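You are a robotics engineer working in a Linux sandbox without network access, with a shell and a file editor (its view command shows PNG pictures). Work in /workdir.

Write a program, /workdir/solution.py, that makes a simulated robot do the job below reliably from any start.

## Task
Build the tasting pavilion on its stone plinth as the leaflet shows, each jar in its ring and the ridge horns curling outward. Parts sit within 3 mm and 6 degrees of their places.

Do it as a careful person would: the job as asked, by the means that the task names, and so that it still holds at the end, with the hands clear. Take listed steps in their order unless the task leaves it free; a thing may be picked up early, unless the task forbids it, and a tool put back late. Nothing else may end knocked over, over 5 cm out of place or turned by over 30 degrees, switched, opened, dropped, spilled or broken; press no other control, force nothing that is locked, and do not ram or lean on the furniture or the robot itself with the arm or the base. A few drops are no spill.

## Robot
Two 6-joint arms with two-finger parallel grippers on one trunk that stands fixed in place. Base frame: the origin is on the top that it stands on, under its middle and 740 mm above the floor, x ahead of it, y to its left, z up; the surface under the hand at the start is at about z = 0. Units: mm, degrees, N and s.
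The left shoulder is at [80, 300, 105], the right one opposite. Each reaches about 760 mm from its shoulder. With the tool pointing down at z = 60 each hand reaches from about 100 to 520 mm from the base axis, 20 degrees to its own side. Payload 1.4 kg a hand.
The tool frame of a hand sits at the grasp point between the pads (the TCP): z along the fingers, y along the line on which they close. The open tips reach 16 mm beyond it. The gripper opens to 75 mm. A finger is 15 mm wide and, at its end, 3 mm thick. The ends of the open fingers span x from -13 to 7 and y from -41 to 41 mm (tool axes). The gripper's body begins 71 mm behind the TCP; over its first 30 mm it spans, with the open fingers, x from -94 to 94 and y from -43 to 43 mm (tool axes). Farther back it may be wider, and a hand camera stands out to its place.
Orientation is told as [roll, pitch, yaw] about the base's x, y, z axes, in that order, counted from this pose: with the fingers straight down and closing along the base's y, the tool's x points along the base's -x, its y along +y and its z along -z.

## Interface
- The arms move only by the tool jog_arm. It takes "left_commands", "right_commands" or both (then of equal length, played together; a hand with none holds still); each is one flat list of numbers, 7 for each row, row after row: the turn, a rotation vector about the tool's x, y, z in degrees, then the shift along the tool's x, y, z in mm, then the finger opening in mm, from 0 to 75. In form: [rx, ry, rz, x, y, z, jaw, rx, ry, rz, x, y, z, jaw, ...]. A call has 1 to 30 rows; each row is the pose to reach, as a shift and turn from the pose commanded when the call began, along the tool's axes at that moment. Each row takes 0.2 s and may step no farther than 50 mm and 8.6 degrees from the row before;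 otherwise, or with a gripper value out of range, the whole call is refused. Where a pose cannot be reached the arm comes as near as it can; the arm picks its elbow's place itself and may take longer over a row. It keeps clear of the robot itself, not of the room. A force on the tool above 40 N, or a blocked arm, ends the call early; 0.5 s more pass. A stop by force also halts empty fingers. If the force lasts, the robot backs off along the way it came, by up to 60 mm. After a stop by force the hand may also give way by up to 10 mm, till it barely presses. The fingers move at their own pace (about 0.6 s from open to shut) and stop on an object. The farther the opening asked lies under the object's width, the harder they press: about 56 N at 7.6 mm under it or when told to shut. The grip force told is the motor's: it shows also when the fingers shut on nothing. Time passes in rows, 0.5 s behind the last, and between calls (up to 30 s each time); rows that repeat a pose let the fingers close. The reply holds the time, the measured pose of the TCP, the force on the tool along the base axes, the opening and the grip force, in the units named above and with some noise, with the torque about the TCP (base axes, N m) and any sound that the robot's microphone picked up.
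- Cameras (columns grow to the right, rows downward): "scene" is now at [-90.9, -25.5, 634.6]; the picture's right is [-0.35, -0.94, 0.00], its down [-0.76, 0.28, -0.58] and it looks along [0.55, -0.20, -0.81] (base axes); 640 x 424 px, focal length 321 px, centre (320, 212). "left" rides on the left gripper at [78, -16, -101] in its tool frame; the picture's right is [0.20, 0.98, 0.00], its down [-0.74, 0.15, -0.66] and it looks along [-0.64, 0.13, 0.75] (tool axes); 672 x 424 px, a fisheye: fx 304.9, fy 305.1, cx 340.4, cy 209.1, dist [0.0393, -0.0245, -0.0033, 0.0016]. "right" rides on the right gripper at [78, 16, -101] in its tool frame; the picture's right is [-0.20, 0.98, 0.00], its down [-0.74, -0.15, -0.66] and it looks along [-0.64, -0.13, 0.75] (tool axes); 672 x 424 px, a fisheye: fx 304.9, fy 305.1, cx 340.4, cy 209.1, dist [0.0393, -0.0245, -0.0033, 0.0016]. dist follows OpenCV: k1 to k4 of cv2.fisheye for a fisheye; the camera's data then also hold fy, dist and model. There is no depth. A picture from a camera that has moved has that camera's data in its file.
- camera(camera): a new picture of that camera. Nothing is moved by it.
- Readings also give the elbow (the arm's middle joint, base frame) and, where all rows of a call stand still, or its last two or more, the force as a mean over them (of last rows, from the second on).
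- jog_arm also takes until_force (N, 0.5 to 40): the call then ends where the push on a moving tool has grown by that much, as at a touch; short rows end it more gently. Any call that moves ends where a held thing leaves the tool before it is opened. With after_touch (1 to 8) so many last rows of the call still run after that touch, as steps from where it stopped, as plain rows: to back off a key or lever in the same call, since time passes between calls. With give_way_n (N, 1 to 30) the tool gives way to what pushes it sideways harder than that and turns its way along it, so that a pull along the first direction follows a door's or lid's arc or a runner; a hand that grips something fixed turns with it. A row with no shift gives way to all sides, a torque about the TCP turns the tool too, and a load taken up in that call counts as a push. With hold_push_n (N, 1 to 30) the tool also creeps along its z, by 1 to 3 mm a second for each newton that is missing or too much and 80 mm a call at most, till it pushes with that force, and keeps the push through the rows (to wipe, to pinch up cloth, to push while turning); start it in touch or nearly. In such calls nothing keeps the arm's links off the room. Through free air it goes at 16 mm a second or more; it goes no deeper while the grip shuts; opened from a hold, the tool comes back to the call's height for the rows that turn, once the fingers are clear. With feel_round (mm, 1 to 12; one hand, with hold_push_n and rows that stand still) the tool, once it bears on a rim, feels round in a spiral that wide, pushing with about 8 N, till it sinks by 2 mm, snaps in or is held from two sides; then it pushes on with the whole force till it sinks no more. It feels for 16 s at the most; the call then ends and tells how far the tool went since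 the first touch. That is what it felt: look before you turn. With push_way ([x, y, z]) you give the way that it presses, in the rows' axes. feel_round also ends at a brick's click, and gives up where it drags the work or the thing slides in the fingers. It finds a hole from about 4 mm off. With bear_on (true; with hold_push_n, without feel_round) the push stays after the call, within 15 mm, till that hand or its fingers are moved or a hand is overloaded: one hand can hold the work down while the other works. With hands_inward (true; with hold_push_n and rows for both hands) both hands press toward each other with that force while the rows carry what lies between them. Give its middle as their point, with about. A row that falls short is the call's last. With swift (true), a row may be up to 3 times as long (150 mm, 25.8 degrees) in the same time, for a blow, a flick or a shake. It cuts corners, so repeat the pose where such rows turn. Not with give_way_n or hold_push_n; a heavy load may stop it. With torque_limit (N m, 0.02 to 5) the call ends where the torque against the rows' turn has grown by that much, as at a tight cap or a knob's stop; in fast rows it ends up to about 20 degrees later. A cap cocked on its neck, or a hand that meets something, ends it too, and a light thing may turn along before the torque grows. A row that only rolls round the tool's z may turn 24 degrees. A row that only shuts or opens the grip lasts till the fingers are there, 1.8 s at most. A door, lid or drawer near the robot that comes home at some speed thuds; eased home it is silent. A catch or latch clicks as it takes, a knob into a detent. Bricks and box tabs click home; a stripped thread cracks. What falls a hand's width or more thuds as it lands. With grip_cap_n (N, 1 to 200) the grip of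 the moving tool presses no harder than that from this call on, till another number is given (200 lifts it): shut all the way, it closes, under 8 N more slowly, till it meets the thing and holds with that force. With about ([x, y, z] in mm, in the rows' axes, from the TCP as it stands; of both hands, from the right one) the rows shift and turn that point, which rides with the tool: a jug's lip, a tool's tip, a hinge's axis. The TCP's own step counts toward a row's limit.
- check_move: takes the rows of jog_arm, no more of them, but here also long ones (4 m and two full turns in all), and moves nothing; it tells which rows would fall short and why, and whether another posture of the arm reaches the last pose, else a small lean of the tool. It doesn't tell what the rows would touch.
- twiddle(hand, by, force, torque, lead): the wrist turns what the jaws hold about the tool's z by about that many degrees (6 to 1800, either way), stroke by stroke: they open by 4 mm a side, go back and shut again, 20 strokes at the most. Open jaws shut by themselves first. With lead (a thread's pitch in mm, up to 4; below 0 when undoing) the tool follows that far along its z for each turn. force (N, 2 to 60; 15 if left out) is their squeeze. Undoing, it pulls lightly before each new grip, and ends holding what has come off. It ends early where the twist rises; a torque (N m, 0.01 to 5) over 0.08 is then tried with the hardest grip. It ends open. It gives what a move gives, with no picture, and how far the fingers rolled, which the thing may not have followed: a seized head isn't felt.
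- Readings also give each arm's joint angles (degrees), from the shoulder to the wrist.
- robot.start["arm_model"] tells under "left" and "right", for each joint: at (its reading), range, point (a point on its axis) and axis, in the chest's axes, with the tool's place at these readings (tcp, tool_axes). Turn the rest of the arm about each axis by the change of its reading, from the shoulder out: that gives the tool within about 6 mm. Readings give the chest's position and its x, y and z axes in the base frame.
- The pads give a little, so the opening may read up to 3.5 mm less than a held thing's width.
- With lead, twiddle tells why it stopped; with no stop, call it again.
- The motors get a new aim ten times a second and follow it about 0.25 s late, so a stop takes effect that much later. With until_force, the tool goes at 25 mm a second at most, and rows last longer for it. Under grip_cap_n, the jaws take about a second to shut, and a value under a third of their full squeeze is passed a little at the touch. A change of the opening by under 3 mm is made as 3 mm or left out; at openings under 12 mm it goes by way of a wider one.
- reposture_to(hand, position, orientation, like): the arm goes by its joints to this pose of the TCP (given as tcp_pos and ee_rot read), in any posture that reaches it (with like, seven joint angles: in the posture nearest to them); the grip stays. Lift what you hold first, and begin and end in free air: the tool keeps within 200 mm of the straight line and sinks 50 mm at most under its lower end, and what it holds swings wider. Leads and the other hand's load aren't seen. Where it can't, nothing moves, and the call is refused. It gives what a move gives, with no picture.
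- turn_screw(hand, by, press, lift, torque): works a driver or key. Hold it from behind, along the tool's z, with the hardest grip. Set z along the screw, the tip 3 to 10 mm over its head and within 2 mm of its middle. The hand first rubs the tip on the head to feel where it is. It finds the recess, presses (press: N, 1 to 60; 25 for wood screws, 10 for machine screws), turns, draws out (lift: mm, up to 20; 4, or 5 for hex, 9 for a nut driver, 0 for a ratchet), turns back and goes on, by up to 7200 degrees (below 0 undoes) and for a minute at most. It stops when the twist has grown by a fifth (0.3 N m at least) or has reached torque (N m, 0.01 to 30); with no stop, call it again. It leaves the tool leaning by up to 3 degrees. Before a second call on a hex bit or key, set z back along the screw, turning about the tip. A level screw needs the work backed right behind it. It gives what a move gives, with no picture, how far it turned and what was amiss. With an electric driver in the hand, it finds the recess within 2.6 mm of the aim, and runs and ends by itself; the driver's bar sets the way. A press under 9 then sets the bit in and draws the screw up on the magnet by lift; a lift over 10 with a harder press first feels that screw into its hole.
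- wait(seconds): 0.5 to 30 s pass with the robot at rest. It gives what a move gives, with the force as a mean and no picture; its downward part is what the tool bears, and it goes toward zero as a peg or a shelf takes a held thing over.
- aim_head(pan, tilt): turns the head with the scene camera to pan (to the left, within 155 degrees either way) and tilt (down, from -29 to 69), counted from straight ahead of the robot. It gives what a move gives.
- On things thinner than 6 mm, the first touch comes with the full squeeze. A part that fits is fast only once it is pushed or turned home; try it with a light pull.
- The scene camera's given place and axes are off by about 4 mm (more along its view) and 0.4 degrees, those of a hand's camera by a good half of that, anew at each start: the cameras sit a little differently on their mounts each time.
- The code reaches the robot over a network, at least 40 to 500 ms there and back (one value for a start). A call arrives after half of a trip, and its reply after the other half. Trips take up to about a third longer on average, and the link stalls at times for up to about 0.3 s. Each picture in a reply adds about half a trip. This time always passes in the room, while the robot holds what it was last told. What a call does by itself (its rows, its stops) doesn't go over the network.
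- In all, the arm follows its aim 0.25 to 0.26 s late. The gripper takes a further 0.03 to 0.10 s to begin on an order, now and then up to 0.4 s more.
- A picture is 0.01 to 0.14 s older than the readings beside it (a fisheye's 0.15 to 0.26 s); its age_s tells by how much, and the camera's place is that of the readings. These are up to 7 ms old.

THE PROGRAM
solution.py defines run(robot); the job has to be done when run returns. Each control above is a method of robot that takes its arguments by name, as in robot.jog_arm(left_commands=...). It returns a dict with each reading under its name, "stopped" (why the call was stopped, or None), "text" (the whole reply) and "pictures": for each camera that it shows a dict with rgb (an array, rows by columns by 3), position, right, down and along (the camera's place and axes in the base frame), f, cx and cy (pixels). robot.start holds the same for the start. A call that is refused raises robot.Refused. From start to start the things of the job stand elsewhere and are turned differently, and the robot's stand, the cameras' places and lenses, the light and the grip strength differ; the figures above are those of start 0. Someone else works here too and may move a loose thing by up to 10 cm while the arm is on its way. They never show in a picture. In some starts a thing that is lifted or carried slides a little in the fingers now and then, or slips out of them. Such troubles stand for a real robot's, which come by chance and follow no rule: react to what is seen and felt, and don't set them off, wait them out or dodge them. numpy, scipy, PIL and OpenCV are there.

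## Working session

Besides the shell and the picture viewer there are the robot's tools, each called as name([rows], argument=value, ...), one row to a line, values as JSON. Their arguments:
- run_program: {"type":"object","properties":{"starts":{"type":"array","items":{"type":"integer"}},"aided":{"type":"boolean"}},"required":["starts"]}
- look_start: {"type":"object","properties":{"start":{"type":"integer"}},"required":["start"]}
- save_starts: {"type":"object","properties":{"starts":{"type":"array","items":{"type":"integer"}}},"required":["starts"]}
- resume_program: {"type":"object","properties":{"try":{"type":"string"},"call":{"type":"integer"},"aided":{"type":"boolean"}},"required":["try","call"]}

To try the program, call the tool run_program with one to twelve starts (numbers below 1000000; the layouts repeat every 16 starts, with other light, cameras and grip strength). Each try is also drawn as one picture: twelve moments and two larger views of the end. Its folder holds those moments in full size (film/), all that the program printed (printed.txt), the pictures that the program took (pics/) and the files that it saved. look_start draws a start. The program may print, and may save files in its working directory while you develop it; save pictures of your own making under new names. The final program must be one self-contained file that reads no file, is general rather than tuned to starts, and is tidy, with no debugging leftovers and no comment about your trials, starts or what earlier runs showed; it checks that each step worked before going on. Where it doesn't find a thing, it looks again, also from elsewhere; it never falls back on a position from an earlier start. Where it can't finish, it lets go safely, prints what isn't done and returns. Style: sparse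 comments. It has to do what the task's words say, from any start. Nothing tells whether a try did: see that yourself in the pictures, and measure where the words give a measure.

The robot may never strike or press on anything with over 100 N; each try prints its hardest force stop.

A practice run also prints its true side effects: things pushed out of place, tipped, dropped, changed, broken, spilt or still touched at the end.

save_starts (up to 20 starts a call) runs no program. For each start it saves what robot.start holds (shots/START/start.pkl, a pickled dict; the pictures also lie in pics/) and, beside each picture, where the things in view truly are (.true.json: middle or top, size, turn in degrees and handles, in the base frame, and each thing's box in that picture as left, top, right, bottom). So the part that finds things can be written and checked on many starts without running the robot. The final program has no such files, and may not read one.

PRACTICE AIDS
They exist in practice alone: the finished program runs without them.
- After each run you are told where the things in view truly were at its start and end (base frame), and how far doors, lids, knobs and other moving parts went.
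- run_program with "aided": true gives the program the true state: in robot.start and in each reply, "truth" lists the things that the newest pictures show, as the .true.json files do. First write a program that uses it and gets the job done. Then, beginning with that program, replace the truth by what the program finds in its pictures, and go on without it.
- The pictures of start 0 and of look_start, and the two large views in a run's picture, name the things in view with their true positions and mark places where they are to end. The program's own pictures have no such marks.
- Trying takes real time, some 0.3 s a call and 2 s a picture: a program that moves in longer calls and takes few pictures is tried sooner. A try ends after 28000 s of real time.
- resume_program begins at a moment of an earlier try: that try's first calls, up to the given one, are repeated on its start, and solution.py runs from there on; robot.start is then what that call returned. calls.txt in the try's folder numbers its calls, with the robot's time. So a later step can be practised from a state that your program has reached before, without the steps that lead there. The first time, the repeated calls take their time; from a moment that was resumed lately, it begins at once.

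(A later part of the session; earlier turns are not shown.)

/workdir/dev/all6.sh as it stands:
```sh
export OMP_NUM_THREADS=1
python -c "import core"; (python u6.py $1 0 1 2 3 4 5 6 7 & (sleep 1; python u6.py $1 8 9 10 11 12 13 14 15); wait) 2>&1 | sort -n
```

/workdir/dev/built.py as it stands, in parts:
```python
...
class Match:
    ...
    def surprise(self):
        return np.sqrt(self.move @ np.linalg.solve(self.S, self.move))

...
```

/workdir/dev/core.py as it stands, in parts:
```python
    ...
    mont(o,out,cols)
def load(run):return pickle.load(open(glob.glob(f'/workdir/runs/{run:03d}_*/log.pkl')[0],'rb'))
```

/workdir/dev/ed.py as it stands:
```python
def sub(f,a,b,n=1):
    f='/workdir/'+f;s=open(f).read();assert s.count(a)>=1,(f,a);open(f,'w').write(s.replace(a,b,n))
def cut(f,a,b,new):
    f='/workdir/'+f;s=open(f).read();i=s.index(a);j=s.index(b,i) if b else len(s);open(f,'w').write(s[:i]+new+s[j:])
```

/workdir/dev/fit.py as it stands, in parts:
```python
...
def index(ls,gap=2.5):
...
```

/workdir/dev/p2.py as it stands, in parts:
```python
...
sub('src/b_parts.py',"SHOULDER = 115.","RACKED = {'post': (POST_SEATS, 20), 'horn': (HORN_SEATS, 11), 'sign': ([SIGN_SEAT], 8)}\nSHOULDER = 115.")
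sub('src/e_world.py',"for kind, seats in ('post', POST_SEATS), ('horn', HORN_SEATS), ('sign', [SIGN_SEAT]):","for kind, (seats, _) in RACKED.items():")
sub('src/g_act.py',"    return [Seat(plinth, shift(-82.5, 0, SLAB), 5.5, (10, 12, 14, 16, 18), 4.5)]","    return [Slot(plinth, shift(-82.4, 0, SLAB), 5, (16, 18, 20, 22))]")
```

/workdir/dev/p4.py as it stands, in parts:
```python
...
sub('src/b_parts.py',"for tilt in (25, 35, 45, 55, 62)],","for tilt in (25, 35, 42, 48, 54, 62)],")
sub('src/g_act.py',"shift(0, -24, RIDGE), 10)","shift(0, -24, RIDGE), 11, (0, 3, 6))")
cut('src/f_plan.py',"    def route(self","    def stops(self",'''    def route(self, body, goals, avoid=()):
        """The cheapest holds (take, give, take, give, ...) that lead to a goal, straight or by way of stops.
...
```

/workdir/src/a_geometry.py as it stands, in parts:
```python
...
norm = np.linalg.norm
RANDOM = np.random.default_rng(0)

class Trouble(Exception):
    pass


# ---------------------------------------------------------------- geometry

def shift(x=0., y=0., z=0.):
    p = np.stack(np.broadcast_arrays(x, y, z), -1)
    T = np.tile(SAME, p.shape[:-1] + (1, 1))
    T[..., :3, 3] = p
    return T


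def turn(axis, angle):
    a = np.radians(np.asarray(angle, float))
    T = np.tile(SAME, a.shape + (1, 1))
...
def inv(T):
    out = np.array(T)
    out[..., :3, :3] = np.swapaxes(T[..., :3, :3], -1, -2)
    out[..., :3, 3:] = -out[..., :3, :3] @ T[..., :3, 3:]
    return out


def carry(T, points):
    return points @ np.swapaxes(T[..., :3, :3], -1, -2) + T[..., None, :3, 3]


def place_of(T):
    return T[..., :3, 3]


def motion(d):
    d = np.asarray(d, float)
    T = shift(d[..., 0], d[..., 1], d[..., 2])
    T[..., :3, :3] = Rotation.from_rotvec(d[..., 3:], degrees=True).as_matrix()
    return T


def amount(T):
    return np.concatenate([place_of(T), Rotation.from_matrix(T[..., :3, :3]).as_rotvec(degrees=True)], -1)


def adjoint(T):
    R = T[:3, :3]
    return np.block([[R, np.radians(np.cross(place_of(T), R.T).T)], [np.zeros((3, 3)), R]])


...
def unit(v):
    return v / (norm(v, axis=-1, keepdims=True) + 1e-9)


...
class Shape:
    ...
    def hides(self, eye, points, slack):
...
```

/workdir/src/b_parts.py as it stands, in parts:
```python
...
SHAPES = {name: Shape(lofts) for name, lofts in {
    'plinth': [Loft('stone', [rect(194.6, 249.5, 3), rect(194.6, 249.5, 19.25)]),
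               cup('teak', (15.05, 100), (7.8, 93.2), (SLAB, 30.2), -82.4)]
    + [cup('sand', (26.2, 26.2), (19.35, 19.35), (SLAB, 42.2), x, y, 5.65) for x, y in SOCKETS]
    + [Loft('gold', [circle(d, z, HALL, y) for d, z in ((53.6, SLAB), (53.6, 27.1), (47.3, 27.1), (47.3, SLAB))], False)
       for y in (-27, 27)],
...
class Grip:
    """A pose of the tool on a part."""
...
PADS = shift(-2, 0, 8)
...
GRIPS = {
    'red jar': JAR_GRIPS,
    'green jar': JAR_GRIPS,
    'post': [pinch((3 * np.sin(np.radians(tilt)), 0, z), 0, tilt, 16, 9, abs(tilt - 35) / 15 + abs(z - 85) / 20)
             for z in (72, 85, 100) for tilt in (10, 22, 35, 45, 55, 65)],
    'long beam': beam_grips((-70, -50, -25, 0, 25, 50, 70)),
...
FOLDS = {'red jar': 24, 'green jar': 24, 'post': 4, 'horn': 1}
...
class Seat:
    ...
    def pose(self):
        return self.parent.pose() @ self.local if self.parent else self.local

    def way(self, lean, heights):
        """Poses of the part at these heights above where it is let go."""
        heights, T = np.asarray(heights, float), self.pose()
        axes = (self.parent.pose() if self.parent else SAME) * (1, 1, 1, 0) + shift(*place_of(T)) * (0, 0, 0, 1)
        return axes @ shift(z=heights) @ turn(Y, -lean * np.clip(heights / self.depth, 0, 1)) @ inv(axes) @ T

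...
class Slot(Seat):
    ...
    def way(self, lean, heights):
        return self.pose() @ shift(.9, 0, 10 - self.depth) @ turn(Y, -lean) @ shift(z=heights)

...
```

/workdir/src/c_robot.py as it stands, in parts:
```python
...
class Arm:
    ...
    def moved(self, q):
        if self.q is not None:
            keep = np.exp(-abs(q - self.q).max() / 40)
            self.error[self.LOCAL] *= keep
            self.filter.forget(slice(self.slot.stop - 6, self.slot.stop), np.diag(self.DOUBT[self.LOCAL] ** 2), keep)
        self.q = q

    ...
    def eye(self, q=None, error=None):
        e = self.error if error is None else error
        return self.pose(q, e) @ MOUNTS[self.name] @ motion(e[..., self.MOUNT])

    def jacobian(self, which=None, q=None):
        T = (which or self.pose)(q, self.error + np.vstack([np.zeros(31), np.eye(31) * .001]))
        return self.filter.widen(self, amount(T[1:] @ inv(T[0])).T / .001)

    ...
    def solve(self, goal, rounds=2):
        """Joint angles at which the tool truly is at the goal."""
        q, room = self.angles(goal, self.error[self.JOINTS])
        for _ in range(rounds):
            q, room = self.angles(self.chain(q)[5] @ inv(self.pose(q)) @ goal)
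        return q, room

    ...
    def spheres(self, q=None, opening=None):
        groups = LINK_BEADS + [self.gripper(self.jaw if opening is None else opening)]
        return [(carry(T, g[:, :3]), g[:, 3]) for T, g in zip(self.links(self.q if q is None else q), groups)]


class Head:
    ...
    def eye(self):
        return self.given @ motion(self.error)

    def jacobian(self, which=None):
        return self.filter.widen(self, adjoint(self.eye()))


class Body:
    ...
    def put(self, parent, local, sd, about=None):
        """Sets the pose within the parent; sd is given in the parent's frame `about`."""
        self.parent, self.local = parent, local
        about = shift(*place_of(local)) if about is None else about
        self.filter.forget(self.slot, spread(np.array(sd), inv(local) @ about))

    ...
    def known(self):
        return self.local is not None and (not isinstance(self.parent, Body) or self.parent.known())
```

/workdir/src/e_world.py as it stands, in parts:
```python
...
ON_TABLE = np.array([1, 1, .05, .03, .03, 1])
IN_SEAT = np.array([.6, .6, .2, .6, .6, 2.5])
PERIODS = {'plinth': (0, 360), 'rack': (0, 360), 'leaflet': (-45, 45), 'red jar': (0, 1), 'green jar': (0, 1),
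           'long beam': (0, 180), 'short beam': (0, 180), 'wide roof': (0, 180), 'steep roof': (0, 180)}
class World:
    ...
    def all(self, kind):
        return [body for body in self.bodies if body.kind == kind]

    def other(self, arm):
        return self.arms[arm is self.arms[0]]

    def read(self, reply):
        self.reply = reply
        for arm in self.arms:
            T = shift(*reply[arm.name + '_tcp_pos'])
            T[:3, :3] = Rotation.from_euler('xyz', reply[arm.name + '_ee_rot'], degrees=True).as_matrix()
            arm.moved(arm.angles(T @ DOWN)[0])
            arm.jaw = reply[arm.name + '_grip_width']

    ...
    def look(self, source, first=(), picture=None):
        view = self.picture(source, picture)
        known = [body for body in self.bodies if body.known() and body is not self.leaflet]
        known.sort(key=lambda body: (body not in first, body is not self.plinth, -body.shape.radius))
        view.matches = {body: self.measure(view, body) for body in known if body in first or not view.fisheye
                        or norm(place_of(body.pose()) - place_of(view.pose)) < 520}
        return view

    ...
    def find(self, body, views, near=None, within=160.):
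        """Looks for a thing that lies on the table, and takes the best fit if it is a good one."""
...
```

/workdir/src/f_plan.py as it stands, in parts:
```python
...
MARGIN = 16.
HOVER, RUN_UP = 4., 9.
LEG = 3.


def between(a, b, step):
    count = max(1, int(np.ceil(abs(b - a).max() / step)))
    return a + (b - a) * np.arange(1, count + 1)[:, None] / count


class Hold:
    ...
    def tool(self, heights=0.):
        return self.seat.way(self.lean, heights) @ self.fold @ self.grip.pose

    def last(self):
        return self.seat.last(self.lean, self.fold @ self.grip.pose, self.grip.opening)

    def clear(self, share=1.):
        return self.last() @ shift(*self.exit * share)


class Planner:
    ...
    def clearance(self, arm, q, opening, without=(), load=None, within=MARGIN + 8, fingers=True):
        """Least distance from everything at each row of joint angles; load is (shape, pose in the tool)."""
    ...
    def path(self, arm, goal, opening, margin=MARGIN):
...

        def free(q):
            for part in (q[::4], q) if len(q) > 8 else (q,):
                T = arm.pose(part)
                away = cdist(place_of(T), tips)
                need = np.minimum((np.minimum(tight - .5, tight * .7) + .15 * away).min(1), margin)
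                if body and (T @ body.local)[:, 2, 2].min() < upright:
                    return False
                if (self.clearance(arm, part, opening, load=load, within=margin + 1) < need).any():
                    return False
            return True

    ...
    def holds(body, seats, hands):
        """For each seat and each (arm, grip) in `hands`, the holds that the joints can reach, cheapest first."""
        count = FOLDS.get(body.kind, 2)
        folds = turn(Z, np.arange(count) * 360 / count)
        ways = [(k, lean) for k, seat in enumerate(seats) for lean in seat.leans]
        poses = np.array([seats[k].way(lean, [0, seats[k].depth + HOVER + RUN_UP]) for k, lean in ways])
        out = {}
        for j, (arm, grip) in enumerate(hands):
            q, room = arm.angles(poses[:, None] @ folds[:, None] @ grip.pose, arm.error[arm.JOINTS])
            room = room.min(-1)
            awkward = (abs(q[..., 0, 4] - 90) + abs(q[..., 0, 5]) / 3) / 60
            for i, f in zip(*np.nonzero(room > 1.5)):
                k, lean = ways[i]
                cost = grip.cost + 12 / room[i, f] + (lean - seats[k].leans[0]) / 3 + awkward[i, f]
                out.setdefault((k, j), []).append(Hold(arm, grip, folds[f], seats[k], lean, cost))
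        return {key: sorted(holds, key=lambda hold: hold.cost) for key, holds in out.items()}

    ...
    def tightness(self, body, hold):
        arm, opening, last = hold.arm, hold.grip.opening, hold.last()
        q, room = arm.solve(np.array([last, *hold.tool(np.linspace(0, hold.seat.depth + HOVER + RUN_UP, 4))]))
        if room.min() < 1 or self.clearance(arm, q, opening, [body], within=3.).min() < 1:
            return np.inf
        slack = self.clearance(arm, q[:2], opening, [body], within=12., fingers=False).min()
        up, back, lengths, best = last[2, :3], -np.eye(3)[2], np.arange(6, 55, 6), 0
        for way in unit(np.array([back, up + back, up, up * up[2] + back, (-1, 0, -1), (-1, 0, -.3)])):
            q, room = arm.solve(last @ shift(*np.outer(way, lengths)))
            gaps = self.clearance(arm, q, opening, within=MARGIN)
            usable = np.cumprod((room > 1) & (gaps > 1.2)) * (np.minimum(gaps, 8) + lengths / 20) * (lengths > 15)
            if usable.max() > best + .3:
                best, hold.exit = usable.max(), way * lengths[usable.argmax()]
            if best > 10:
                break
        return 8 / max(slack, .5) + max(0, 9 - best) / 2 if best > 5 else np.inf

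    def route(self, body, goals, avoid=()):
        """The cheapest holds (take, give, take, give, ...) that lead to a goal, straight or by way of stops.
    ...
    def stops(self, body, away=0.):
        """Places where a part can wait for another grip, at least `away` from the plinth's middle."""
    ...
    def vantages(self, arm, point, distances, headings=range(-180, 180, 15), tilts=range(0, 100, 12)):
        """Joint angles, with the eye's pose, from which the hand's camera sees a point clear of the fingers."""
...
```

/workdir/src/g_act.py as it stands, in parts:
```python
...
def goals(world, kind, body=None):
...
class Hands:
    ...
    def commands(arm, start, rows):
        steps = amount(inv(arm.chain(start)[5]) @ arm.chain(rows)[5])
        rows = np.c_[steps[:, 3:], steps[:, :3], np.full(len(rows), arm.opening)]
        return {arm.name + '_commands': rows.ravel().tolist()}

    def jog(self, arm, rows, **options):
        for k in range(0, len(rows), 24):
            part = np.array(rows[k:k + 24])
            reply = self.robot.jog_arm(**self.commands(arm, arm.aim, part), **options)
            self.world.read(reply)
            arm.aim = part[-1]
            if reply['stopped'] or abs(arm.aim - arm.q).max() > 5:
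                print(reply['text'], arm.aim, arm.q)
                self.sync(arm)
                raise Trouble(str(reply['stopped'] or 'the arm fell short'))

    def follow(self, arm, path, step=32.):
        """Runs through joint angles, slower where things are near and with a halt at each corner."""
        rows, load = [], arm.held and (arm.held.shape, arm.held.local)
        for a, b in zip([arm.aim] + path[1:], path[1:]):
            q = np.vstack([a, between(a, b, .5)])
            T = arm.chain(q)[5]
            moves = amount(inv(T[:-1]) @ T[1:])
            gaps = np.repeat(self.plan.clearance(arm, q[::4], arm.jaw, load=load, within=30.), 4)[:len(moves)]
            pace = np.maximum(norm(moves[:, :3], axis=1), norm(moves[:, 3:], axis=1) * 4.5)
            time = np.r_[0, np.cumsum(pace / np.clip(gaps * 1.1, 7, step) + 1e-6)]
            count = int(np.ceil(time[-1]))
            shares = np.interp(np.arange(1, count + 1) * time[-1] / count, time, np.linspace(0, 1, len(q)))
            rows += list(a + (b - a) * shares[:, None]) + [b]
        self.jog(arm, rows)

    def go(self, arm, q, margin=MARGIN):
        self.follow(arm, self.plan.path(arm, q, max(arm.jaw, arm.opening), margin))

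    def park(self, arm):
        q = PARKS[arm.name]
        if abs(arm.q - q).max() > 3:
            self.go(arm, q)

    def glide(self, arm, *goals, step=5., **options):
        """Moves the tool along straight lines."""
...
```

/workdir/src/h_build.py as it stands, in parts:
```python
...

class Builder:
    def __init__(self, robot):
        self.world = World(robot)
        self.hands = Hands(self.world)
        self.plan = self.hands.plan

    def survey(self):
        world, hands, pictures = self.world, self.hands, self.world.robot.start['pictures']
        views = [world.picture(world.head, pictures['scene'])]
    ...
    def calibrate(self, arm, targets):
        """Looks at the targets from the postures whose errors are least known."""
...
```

```bash
cd /workdir/dev; cat > p5.py <<'E'
from ed import *
# ---- planner: travel height, softer limits for a grip that is made already
sub('src/f_plan.py',"""        def free(q):
""","""        def lowest(T):
            return np.minimum(T[:, 2, 3], carry(T @ body.local, body.shape.corners)[..., 2].min(1) if body else np.inf)

        floors = lowest(arm.pose(ends)) - 14

        def free(q):
""")
sub('src/f_plan.py',"""                if (self.clearance(arm, part,""","""                ramps = floors + .6 * cdist(T[:, :2, 3], tips[:, :2])
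                if (lowest(T) < np.minimum(ramps.min(1), CRUISE)).any():
                    return False
                if (self.clearance(arm, part,""")
sub('src/f_plan.py',"LEG = 3.\n","CRUISE = 88.\nLEG = 3.\n")
sub('src/f_plan.py',"np.nonzero(room > 1.5)","np.nonzero(room > (.3 if grip is body.grip else 1.5))")
sub('src/f_plan.py',"cost = grip.cost + 12 / room[i, f]","cost = grip.cost + 12 / max(room[i, f], 1)")
sub('src/f_plan.py',"        if room.min() < 1 or self.clearance(arm, q, opening, [body], within=3.).min() < 1:","        least = -.5 if hold.grip is body.grip else 1\n        if room.min() < least or self.clearance(arm, q, opening, [body], within=3.).min() < least:")
sub('src/f_plan.py',"(room > 1) & (gaps > 1.2)","(room > least) & (gaps > least)")
# ---- hands
cut('src/g_act.py',"    def jog(","    def follow(",'''    def jog(self, arm, rows, **options):
        """Afterwards the rows are counted from where the arm has got to, which takes up its sag."""
        for k in range(0, len(rows), 24):
            part = np.array(rows[k:k + 24])
            reply = self.robot.jog_arm(**self.commands(arm, arm.aim, part), **options)
            self.world.read(reply)
            arm.aim = part[-1]
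            if reply['stopped'] or abs(arm.aim - arm.q).max() > 6:
                arm.aim = arm.q
                raise Trouble(str(reply['stopped'] or 'the arm fell short'))
        arm.aim = arm.q

''')
cut('src/g_act.py',"    def go(","    def park(",'''    def go(self, arm, q, margin=MARGIN, short=0.):
        """Travels to the joint angles, or till the tool is `short` of its goal."""
        path = self.plan.path(arm, q, max(arm.jaw, arm.opening), margin)
        goal = place_of(arm.pose(q))
        while short and len(path) > 1:
            steps = between(path[-2], path.pop(), 1.)
            far = steps[norm(place_of(arm.pose(steps)) - goal, axis=1) > short]
            if len(far):
                path.append(far[-1])
                break
        self.follow(arm, path)

    def reach(self, arm, T, short=0.):
        q, room = arm.solve(T)
        if room < -.5:
            raise Trouble('out of reach')
        self.go(arm, q, short=short)

''')
s=open('/workdir/src/h_build.py').read()
s=s.replace("class Builder:","STEPS = ('red jar', 'green jar', 'post', 'long beam', 'short beam', 'wide roof', 'steep roof', 'horn', 'sign')\n\n\n"+'''def misfit(kind, pose, wanted):
    """Distance and angle between two poses of a part, whichever way round it fits."""
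    count = 360 if 'jar' in kind else FOLDS.get(kind, 2)
    middle = shift(*SHAPES[kind].middle)
    off = amount(inv(wanted @ turn(Z, np.arange(count) * 360 / count) @ middle) @ pose @ middle)
    best = off[norm(off[:, 3:], axis=1).argmin()]
    return np.array([norm(best[:3]), norm(best[3:])])


class Builder:''')
s=s.replace("        self.plan = self.hands.plan\n","        self.plan = self.hands.plan\n        self.placed = {}\n")
s=s.rstrip()+'''

    # ------------------------------------------------------------ finding things again

    def glances(self, near):
        """Ever more thorough sets of views of a place."""
        world, hands = self.world, self.hands
        views = [world.look(world.head)]
        yield views
        for arm in world.arms:
            hands.park(arm)
        views = views + [world.look(world.head)]
        yield views
        for arm in sorted(world.arms, key=lambda arm: abs(near[1] - 300 * arm.side)):
            q, eyes = self.plan.vantages(arm, near * (1, 1, 0), (300, 380), tilts=range(0, 50, 12))
            q = q[(self.plan.clearance(arm, q, arm.jaw, within=41.) > 40) & (abs(q[:, 4] - 90) < 50)]
            for angles in RANDOM.permutation(q)[:2] if not arm.held else ():
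                hands.go(arm, angles, 30.)
                views = views + [world.look(arm)]
                yield views
            hands.park(arm)

    def search(self, body, near, within, thorough=True):
        saved = body.parent, body.local
        for views in itertools.islice(self.glances(near), None if thorough else 1):
            match = views[-1].matches.get(body)
            if match and match.used and match.size > 15 and views[-1].fisheye:
                return True
            if self.world.find(body, views, near, within):
                return True
            body.parent, body.local = saved
        return False

    def review(self):
        """Looks over the table for things that have been moved."""
        world = self.world
        for body, match in world.look(world.head).matches.items():
            if body.parent is None and match.size > 20 and not match.used:
                self.search(body, place_of(body.pose()), 130., thorough=False)

    def regain(self, body, near):
        if not self.search(body, near, 160.) and not self.search(body, near, 900.):
            raise Lost(f'the {body.kind} was not found')

    # ------------------------------------------------------------ one part

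    def watch(self, body, hold):
        """Checks that the part lies where the hand is going."""
        match = self.world.look(hold.arm, [body]).matches[body]
        if match.size > 15 and not match.used:
            raise Missing(f'the {body.kind} is not where it was')
        if (misfit(body.kind, body.pose(), hold.seat.pose()) > 8).any():
            raise Trouble(f'the {body.kind} has moved')
        hold.seat = body.seat()
        return match.used

    def take(self, body, hold):
        hands, arm, grip = self.hands, hold.arm, hold.grip
        hands.park(self.world.other(arm))
        hands.grip(arm, grip.opening)
        for short in 90., 0.:
            hands.reach(arm, hold.clear(), short)
            seen = self.watch(body, hold)
        try:
            hands.glide(arm, hold.clear(.4), step=4.)
            if not (self.watch(body, hold) or seen):
                raise Missing(f'the {body.kind} does not show')
            for _ in range(3):
                hands.glide(arm, hold.tool(), step=3.)
                off = amount(inv(hold.tool()) @ arm.pose())
                if norm(off[:3]) < 1.3:
                    break
                hands.glide(arm, hold.clear(.3), step=4.)
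            else:
                hands.glide(arm, hold.tool(), step=3.)
            local = inv(arm.pose()) @ body.pose()
            hands.grip(arm, 0)
            if not self.holding(arm, grip):
                raise Trouble(f'the fingers missed the {body.kind}')
        except Trouble:
            hands.grip(arm, grip.opening)
            hands.glide(arm, hold.clear())
            raise
        nominal = inv(hold.fold @ grip.pose)
        slide = amount(inv(PADS) @ local @ inv(nominal) @ PADS) * (1, 0, 1, 0, 1, 0)
        body.put(arm, PADS @ motion(slide) @ inv(PADS) @ nominal @ inv(hold.fold) @ hold.fold, IN_HAND, PADS)
        arm.held, body.grip = body, Grip(inv(body.local), grip.width, grip.opening)
        self.placed.pop(body, None)
        hands.glide(arm, *hold.tool(np.linspace(0, hold.seat.depth + HOVER + RUN_UP, 4)[1:]), step=4.)
        self.world.look(arm, [body])
        body.grip.pose = inv(body.local)

    @staticmethod
    def holding(arm, grip):
        return max(grip.width - 4.5, 1.5) < arm.jaw < grip.width + 3.5

    def inspect(self, body, hold, source):
        """Looks at the part in the hand and at its seat, and tells whether the part showed."""
        seen = self.world.look(source, [body, hold.seat.parent]).matches[body].used
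        slid = amount(inv(PADS) @ body.local @ body.grip.pose @ PADS)
        body.grip.pose = inv(body.local)
        if norm(slid[:3]) > 3 or norm(slid[3:]) > 4:
            raise Trouble(f'the {body.kind} slid in the fingers')
        return seen

    @staticmethod
    def offset(body, hold, height):
        """How far the part's foot is beside its way into the seat, and how high it is."""
        foot = body.shape.corners[body.shape.corners[:, 2] < 3]
        off = carry(inv(hold.seat.way(hold.lean, height)) @ body.pose(), foot) - carry(hold.fold, foot)
        up = hold.seat.pose()[2, :3]
        return norm(off - np.outer(off @ up, up), axis=1).max(), height + (off @ up).mean()

    def doubt(self, body, seat):
        """The largest sideways uncertainty of the part's foot over its seat."""
        A = (adjoint(inv(body.pose())) @ (body.jacobian() - seat.parent.jacobian()))[:2]
        return np.sqrt(np.linalg.eigvalsh(A @ self.world.filter.P @ A.T)[-1])

    def peer(self, body, hold):
        """Lets the other hand's camera look across the line of sight of this one's."""
        world, arm = self.world, self.world.other(hold.arm)
        point = place_of(body.pose())
        q, eyes = self.plan.vantages(arm, point, (170, 220, 280, 340))
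        sight, own = unit(point - place_of(eyes)), unit(point - place_of(hold.arm.eye()))
        merit = abs(sight @ own) + norm(point - place_of(eyes), axis=1) / 400 + abs(sight[:, 2] + .3) / 2
        blockers, load = world.shapes(body), carry(body.pose(), body.shape.cloud)
        for i in np.argsort(merit)[:120]:
            centres, radii = (np.concatenate(part) for part in zip(*arm.spheres(q[i])))
            if self.plan.clearance(arm, q[i], arm.jaw, within=26.)[0] < 25 or (cdist(load, centres) - radii).min() < 25:
                continue
            if not any(shape.hides(carry(inv(T), place_of(eyes[i:i + 1]))[0], carry(inv(T), point[None]), 12)
                       for shape, T in blockers):
                self.hands.go(arm, q[i])
                try:
                    return self.inspect(body, hold, arm)
                finally:
                    self.hands.park(arm)

    def give(self, body, hold, wary):
        world, hands, arm, seat = self.world, self.hands, hold.arm, hold.seat
        top, entered = seat.depth + HOVER, max(seat.depth - 7, 0)
        for short in 60., 0.:
            hands.reach(arm, hold.tool(top + RUN_UP), short)
            seen = self.inspect(body, hold, arm)
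        try:
            hands.glide(arm, hold.tool(top), step=3.)
            if seat.parent:
                seen = self.inspect(body, hold, world.head) | self.inspect(body, hold, arm) | seen
                if wary or not seen or self.doubt(body, seat) > .55:
                    self.peer(body, hold)
            for _ in range(5):
                if self.offset(body, hold, top)[0] < (.5 if seat.parent else 2):
                    break
                hands.glide(arm, hold.tool(top + RUN_UP), hold.tool(top), step=3.)
            hands.glide(arm, *hold.tool(np.linspace(top, entered, 3)[1:]), step=2.5)
            if self.offset(body, hold, entered)[1] > .55 * seat.depth + .45 * entered:
                raise Jammed(f'the {body.kind} did not go in')
            hands.glide(arm, *hold.tool(np.linspace(entered, -.8, 3)[1:]), step=2.5)
            for _ in range(2):
                if self.offset(body, hold, 0)[1] > .4:
                    hands.glide(arm, hold.tool(-1.5), step=2.5)
            if seat.parent:
                self.inspect(body, hold, arm)
                if self.offset(body, hold, 0)[1] > 2.2:
                    raise Jammed(f'the {body.kind} did not go home')
        except Trouble:
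            if self.holding(arm, body.grip):
                hands.glide(arm, *hold.tool([max(self.offset(body, hold, 0)[1], top), top + RUN_UP]))
            raise
        self.release(body, hold)

    def release(self, body, hold):
        hands, arm, seat = self.hands, hold.arm, hold.seat
        hands.grip(arm, hold.grip.opening)
        arm.held = body.grip = None
        body.put(seat.parent, seat.local @ hold.fold, IN_SEAT if seat.parent else ON_TABLE)
        body.depth = seat.depth
        if isinstance(seat, Slot):
            hands.glide(arm, hold.last(), step=2.)
        hands.glide(arm, hold.clear(.3), hold.clear(), step=4.)
        for source in arm, self.world.head:
            match = self.world.look(source, [body]).matches[body]
            if match.used and match.size > 12:
                return
        raise Missing(f'the {body.kind} does not show where it was put')

    def sits(self, body, seat):
        return body.known() and not body.grip and (misfit(body.kind, body.pose(), seat.pose()) < (2.6, 5.5)).all()

    def choose(self, kind, goals, avoid):
        """The part of this kind that is easiest to bring, with its route."""
        options = []
        for body in sorted(self.world.all(kind), key=lambda body: body.grip is None):
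            if body not in self.placed and body.known():
                try:
                    holds = self.plan.route(body, goals, avoid)
                except Trouble:
                    if body.grip:
                        return body, self.plan.route(body, self.plan.stops(body))
                    continue
                if body.grip or body.parent and body.parent is goals[0].parent:
                    return body, holds
                options.append((sum(hold.cost + LEG for hold in holds), len(options), body, holds))
        if not options:
            raise Lost(f'no way to bring the {kind}')
        return min(options)[2:]

    def fill(self, kind, goal):
        """Brings a part to its place, starting afresh from what is seen after each trouble."""
        world, avoid, wary = self.world, [], False
        for _ in range(14):
            body = take = None
            try:
                if not any(arm.held for arm in world.arms):
                    self.review()
                body, (take, give, *_) = self.choose(kind, [goal], avoid)
                if take:
                    self.take(body, take)
                    continue
                self.give(body, give, wary)
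                if self.sits(body, goal):
                    self.placed[body] = goal
                    return
            except Lost:
                raise
            except Trouble as trouble:
                print(f'{trouble}; trying again')
                wary |= isinstance(trouble, Jammed)
                if body and body.grip and not self.holding(body.parent, body.grip):
                    arm, near = body.parent, place_of(body.pose())
                    arm.held = body.grip = body.parent = body.local = None
                    self.regain(body, near)
                elif isinstance(trouble, Missing):
                    self.regain(body, place_of(body.pose()))
        raise Lost(f'the {kind} would not go into its place')

    def prepare(self):
        world = self.world
        self.survey()
        missing = [body for body in world.bodies if not body.known() and body is not world.leaflet]
        for body in missing:
            if not body.known():
                self.regain(body, np.array([350., -150, 0]))
        right, left = world.arms
        self.calibrate(right, [world.plinth] * 4 + [world.rack, world.all('wide roof')[0], world.plinth])
        self.calibrate(left, [world.rack, world.plinth] * 3)

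    def build(self):
        for kind in STEPS:
            for goal in goals(self.world, kind):
                self.fill(kind, goal)
        for arm in self.world.arms:
            self.hands.park(arm)
'''
s=s.replace("PADS @ motion(slide) @ inv(PADS) @ nominal @ inv(hold.fold) @ hold.fold","PADS @ motion(slide) @ inv(PADS) @ nominal")
open('/workdir/src/h_build.py','w').write(s)
sub('src/a_geometry.py',"class Trouble(Exception):\n    pass\n",'''class Trouble(Exception):
    """A step did not work and may be tried again."""


class Missing(Trouble):
    """A part is not where it was believed to be."""


class Jammed(Trouble):
    """A part did not go into its seat."""


class Lost(Trouble):
    """There is no way to go on."""
''')
sub('src/e_world.py',"PERIODS =","IN_HAND = np.array([.7, .35, .7, .7, 1.2, .7])\nPERIODS =")
E
python p5.py
cat > rec.py <<'E'


# ---- dev only
import pickle, time, traceback, io, os
np.set_printoptions(precision=2, suppress=True, linewidth=190)
LOG = []
class Tap:
    def __init__(s, robot):
        s.r, s.start, s.Refused, s.n, s.truth, s.clock = robot, robot.start, robot.Refused, 0, robot.start.get('truth'), 0
    def __getattr__(s, name):
        def call(**kw):
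            r = getattr(s.r, name)(**kw)
            s.n += 1
            s.clock = r.get('clock', s.clock)
            if name == 'camera': s.truth = r.get('truth')
            extra = [l for l in r['text'].split('\n') if not l.startswith(('left_', 'right_', 'chest', 'head', 'clock'))]
            if name == 'jog_arm' and (r.get('stopped') or any(w in r['text'] for w in ('sound', 'thud', 'short', 'heard'))): print('   NOTE', s.n, name, r['stopped'], extra)
            return r
        return call
def state(W):
    return dict(q=[a.q for a in W.arms], jaw=[a.jaw for a in W.arms], err=[a.error.copy() for a in W.arms], head=(W.head.given, W.head.error.copy()),
                bodies=[(b.kind, b.pose() if b.known() else None, getattr(b.parent, 'kind', getattr(b.parent, 'name', None)), b.local) for b in W.bodies])
_picture = World.picture
def picture(W, source, picture=None):
    picture = picture or W.robot.camera(camera=source.name)['pictures'][source.name]
    v = _picture(W, source, picture)
    p = dict(picture); p['jpg'] = cv2.imencode('.jpg', p.pop('rgb'), [cv2.IMWRITE_JPEG_QUALITY, 95, cv2.IMWRITE_JPEG_SAMPLING_FACTOR, cv2.IMWRITE_JPEG_SAMPLING_FACTOR_444])[1]
    LOG.append(dict(n=W.robot.n, cam=source.name, pic=p, truth=W.robot.truth, pre=state(W)))
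    return v
World.picture = picture
_look = World.look
def look(W, source, first=(), picture=None):
    v = _look(W, source, first, picture)
    LOG[-1]['post'] = state(W)
    print(f'    look {len(LOG)-1} n{W.robot.n} {source.name}', ' '.join(f"{b.kind[:4]}{'' if m.used else '!'}({m.size:.0f},{m.support:.2f},{m.colour:.2f},{m.surprise():.1f})" for b, m in v.matches.items() if b in first or (m.size > 20 and not m.used)))
    return v
World.look = look
def trace(cls, name, before=None, after=None):
    f = getattr(cls, name)
    def g(s, *a, **k):
        if before: before(s, *a, **k)
        r = f(s, *a, **k)
        if after: after(s, r, *a, **k)
        return r
    setattr(cls, name, g)
def desc(h, b):
    return f"{h.arm.name[0]}{GRIPS[b.kind].index(h.grip) if h.grip in GRIPS[b.kind] else '*'}:{h.cost:.0f}{f'l{h.lean}' if h.lean else ''}@{place_of(h.seat.pose()).round()[:2]}" if h else '-'
def checkpoint(B, kind, goal):
    W = B.world; r = W.robot; reply = W.reply
    print(f'== {kind} n{r.n} t{r.clock:.0f} real{time.time() - T0:.0f}')
    W.robot = B.hands.robot = None; W.reply = None
    shapes = {id(v): k for k, v in SHAPES.items()}
    class P(pickle.Pickler):
        def persistent_id(s, o): return shapes.get(id(o))
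    try: P(open(f'ck_{r.n}.pkl', 'wb')).dump((B, kind))
    except Exception as e: print('no checkpoint', e)
    W.robot = B.hands.robot = r; W.reply = reply
T0 = time.time()
trace(Builder, 'fill', checkpoint)
trace(Builder, 'choose', None, lambda s, r, *a: print('  route', ' '.join(desc(h, r[0]) for h in r[1])))
trace(Builder, 'take', None, lambda s, r, body, hold: print('  took', body.kind, hold.arm.jaw, 'in hand', amount(inv(PADS) @ body.local @ hold.fold @ hold.grip.pose @ PADS)))
trace(Builder, 'doubt', None, lambda s, r, *a: print(f'    doubt {r:.2f}'))
trace(Builder, 'release', lambda s, body, hold: print('  release', s.offset(body, hold, 0), s.world.reply[hold.arm.name + '_ft_force']),
      lambda s, r, body, hold: print('  put', body.kind, amount(inv(hold.seat.pose() @ hold.fold) @ body.pose())))
trace(World, 'find', None, lambda s, r, body, *a: print('  find', body.kind, r and amount(body.pose())) if len(a) > 1 or not r else 0)
_offset = Builder.offset
def offset(body, hold, height):
    r = _offset(body, hold, height); print(f'      off h{height:.1f}: side {r[0]:.2f} up {r[1]:.2f}'); return r
Builder.offset = staticmethod(offset)
def dump():
    pickle.dump(LOG, open('log.pkl', 'wb'))
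E
cat > full.py <<'E'


def run(robot):
    B = Builder(Tap(robot))
    try:
        B.prepare()
        B.build()
        print('DONE', B.world.robot.n, B.world.robot.clock, time.time() - T0)
    except Exception:
        print(traceback.format_exc())
    dump()
E
python - <<'E'
from ed import *
sub('dev/core.py',"def load(run):return pickle.load(open(glob.glob(f'/workdir/runs/{run:03d}_*/log.pkl')[0],'rb'))","""def load(run,s='*'):
    L=pickle.load(open(glob.glob(f'/workdir/runs/{run:03d}_start{s}/log.pkl')[0],'rb'))
    for e in L:
        if 'jpg' in e['pic']:e['pic']['rgb']=cv2.imdecode(e['pic']['jpg'],1)
    return L""")
sub('src/e_world.py',"known.sort(key","known.sort(key")
E
cd ..; ./mk.sh full; cd dev; bash all6.sh long | cut -c1-100
```

```text
0 0 long beam: r24:0 r24:7l6; long beam: r46:4 r46:8l6
1 0 long beam: r24:1 r24:5l6; long beam: r24:1 r24:6l6
2 0 long beam: r24:1 r24:5l6; long beam: r25:2 r25:4l4
3 0 long beam: r32:3 r32:9l6; long beam: r46:3 r46:11l6
4 0 long beam: l24:0 l24:0 r24:0 r24:5l6; long beam: r24:1 r24:6l6
5 0 long beam: r25:1 r25:5l6; long beam: l20:4 l20:4l2
6 0 long beam: r26:2 r26:5l4; long beam: l20:3 l20:4l2
7 0 long beam: r24:1 r24:7l6; long beam: r38:3 r38:8l6
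8 0 long beam: l6:5 l6:11l6; long beam: r25:1 r25:4l4
9 0 long beam: r25:1 r25:4l4; long beam: r25:1 r25:5l4
10 0 long beam: r20:3 r20:5l2; long beam: l27:3 l27:2
11 0 long beam: r24:1 r24:5l6; long beam: r39:3 r39:6l4
12 0 long beam: l24:0 l24:0 r24:0 r24:5l6; long beam: r25:1 r25:4l4
13 0 long beam: r24:0 r24:7l6; long beam: r38:2 r38:8l6
14 0 long beam: r24:2 r24:4l6; long beam: l27:3 l27:4
15 0 long beam: r24:0 r24:5l6; long beam: l20:5 l20:4l2
```

```bash
cd /workdir && ls && wc -l src/* dev/full.py dev/rec.py && cat mk.sh && cat dev/full.py && cat dev/rec.py
```

```text
dev
mk.sh
mont.py
pics
runs
shots
solution.py
src
start0
v
  199 src/a_geometry.py
  152 src/b_parts.py
  235 src/c_robot.py
  317 src/d_vision.py
  160 src/e_world.py
  252 src/f_plan.py
  110 src/g_act.py
  306 src/h_build.py
   11 dev/full.py
   71 dev/rec.py
 1813 total
#!/bin/bash
cd /workdir; cat src/[a-z]_*.py dev/rec.py dev/$1.py > solution.py; python -m pyflakes solution.py 2>/dev/null | head; python -c "import solution"


def run(robot):
    B = Builder(Tap(robot))
    try:
        B.prepare()
        B.build()
        print('DONE', B.world.robot.n, B.world.robot.clock, time.time() - T0)
    except Exception:
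        print(traceback.format_exc())
    dump()


# ---- dev only
import pickle, time, traceback, io, os
np.set_printoptions(precision=2, suppress=True, linewidth=190)
LOG = []
class Tap:
    def __init__(s, robot):
        s.r, s.start, s.Refused, s.n, s.truth, s.clock = robot, robot.start, robot.Refused, 0, robot.start.get('truth'), 0
    def __getattr__(s, name):
        def call(**kw):
            r = getattr(s.r, name)(**kw)
            s.n += 1
            s.clock = r.get('clock', s.clock)
            if name == 'camera': s.truth = r.get('truth')
            extra = [l for l in r['text'].split('\n') if not l.startswith(('left_', 'right_', 'chest', 'head', 'clock'))]
            if name == 'jog_arm' and (r.get('stopped') or any(w in r['text'] for w in ('sound', 'thud', 'short', 'heard'))): print('   NOTE', s.n, name, r['stopped'], extra)
            return r
        return call
def state(W):
    return dict(q=[a.q for a in W.arms], jaw=[a.jaw for a in W.arms], err=[a.error.copy() for a in W.arms], head=(W.head.given, W.head.error.copy()),
                bodies=[(b.kind, b.pose() if b.known() else None, getattr(b.parent, 'kind', getattr(b.parent, 'name', None)), b.local) for b in W.bodies])
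_picture = World.picture
def picture(W, source, picture=None):
    picture = picture or W.robot.camera(camera=source.name)['pictures'][source.name]
    v = _picture(W, source, picture)
    p = dict(picture); p['jpg'] = cv2.imencode('.jpg', p.pop('rgb'), [cv2.IMWRITE_JPEG_QUALITY, 95, cv2.IMWRITE_JPEG_SAMPLING_FACTOR, cv2.IMWRITE_JPEG_SAMPLING_FACTOR_444])[1]
    LOG.append(dict(n=W.robot.n, cam=source.name, pic=p, truth=W.robot.truth, pre=state(W)))
    return v
World.picture = picture
_look = World.look
def look(W, source, first=(), picture=None):
    v = _look(W, source, first, picture)
    LOG[-1]['post'] = state(W)
    print(f'    look {len(LOG)-1} n{W.robot.n} {source.name}', ' '.join(f"{b.kind[:4]}{'' if m.used else '!'}({m.size:.0f},{m.support:.2f},{m.colour:.2f},{m.surprise():.1f})" for b, m in v.matches.items() if b in first or (m.size > 20 and not m.used)))
    return v
World.look = look
def trace(cls, name, before=None, after=None):
    f = getattr(cls, name)
    def g(s, *a, **k):
        if before: before(s, *a, **k)
        r = f(s, *a, **k)
        if after: after(s, r, *a, **k)
        return r
    setattr(cls, name, g)
def desc(h, b):
    return f"{h.arm.name[0]}{GRIPS[b.kind].index(h.grip) if h.grip in GRIPS[b.kind] else '*'}:{h.cost:.0f}{f'l{h.lean}' if h.lean else ''}@{place_of(h.seat.pose()).round()[:2]}" if h else '-'
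def checkpoint(B, kind, goal):
    W = B.world; r = W.robot; reply = W.reply
    print(f'== {kind} n{r.n} t{r.clock:.0f} real{time.time() - T0:.0f}')
    W.robot = B.hands.robot = None; W.reply = None
    shapes = {id(v): k for k, v in SHAPES.items()}
    class P(pickle.Pickler):
        def persistent_id(s, o): return shapes.get(id(o))
    try: P(open(f'ck_{r.n}.pkl', 'wb')).dump((B, kind))
    except Exception as e: print('no checkpoint', e)
    W.robot = B.hands.robot = r; W.reply = reply
T0 = time.time()
trace(Builder, 'fill', checkpoint)
trace(Builder, 'choose', None, lambda s, r, *a: print('  route', ' '.join(desc(h, r[0]) for h in r[1])))
trace(Builder, 'take', None, lambda s, r, body, hold: print('  took', body.kind, hold.arm.jaw, 'in hand', amount(inv(PADS) @ body.local @ hold.fold @ hold.grip.pose @ PADS)))
trace(Builder, 'doubt', None, lambda s, r, *a: print(f'    doubt {r:.2f}'))
trace(Builder, 'release', lambda s, body, hold: print('  release', s.offset(body, hold, 0), s.world.reply[hold.arm.name + '_ft_force']),
      lambda s, r, body, hold: print('  put', body.kind, amount(inv(hold.seat.pose() @ hold.fold) @ body.pose())))
trace(World, 'find', None, lambda s, r, body, *a: print('  find', body.kind, r and amount(body.pose())) if len(a) > 1 or not r else 0)
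_offset = Builder.offset
def offset(body, hold, height):
    r = _offset(body, hold, height); print(f'      off h{height:.1f}: side {r[0]:.2f} up {r[1]:.2f}'); return r
Builder.offset = staticmethod(offset)
def dump():
    pickle.dump(LOG, open('log.pkl', 'wb'))
```

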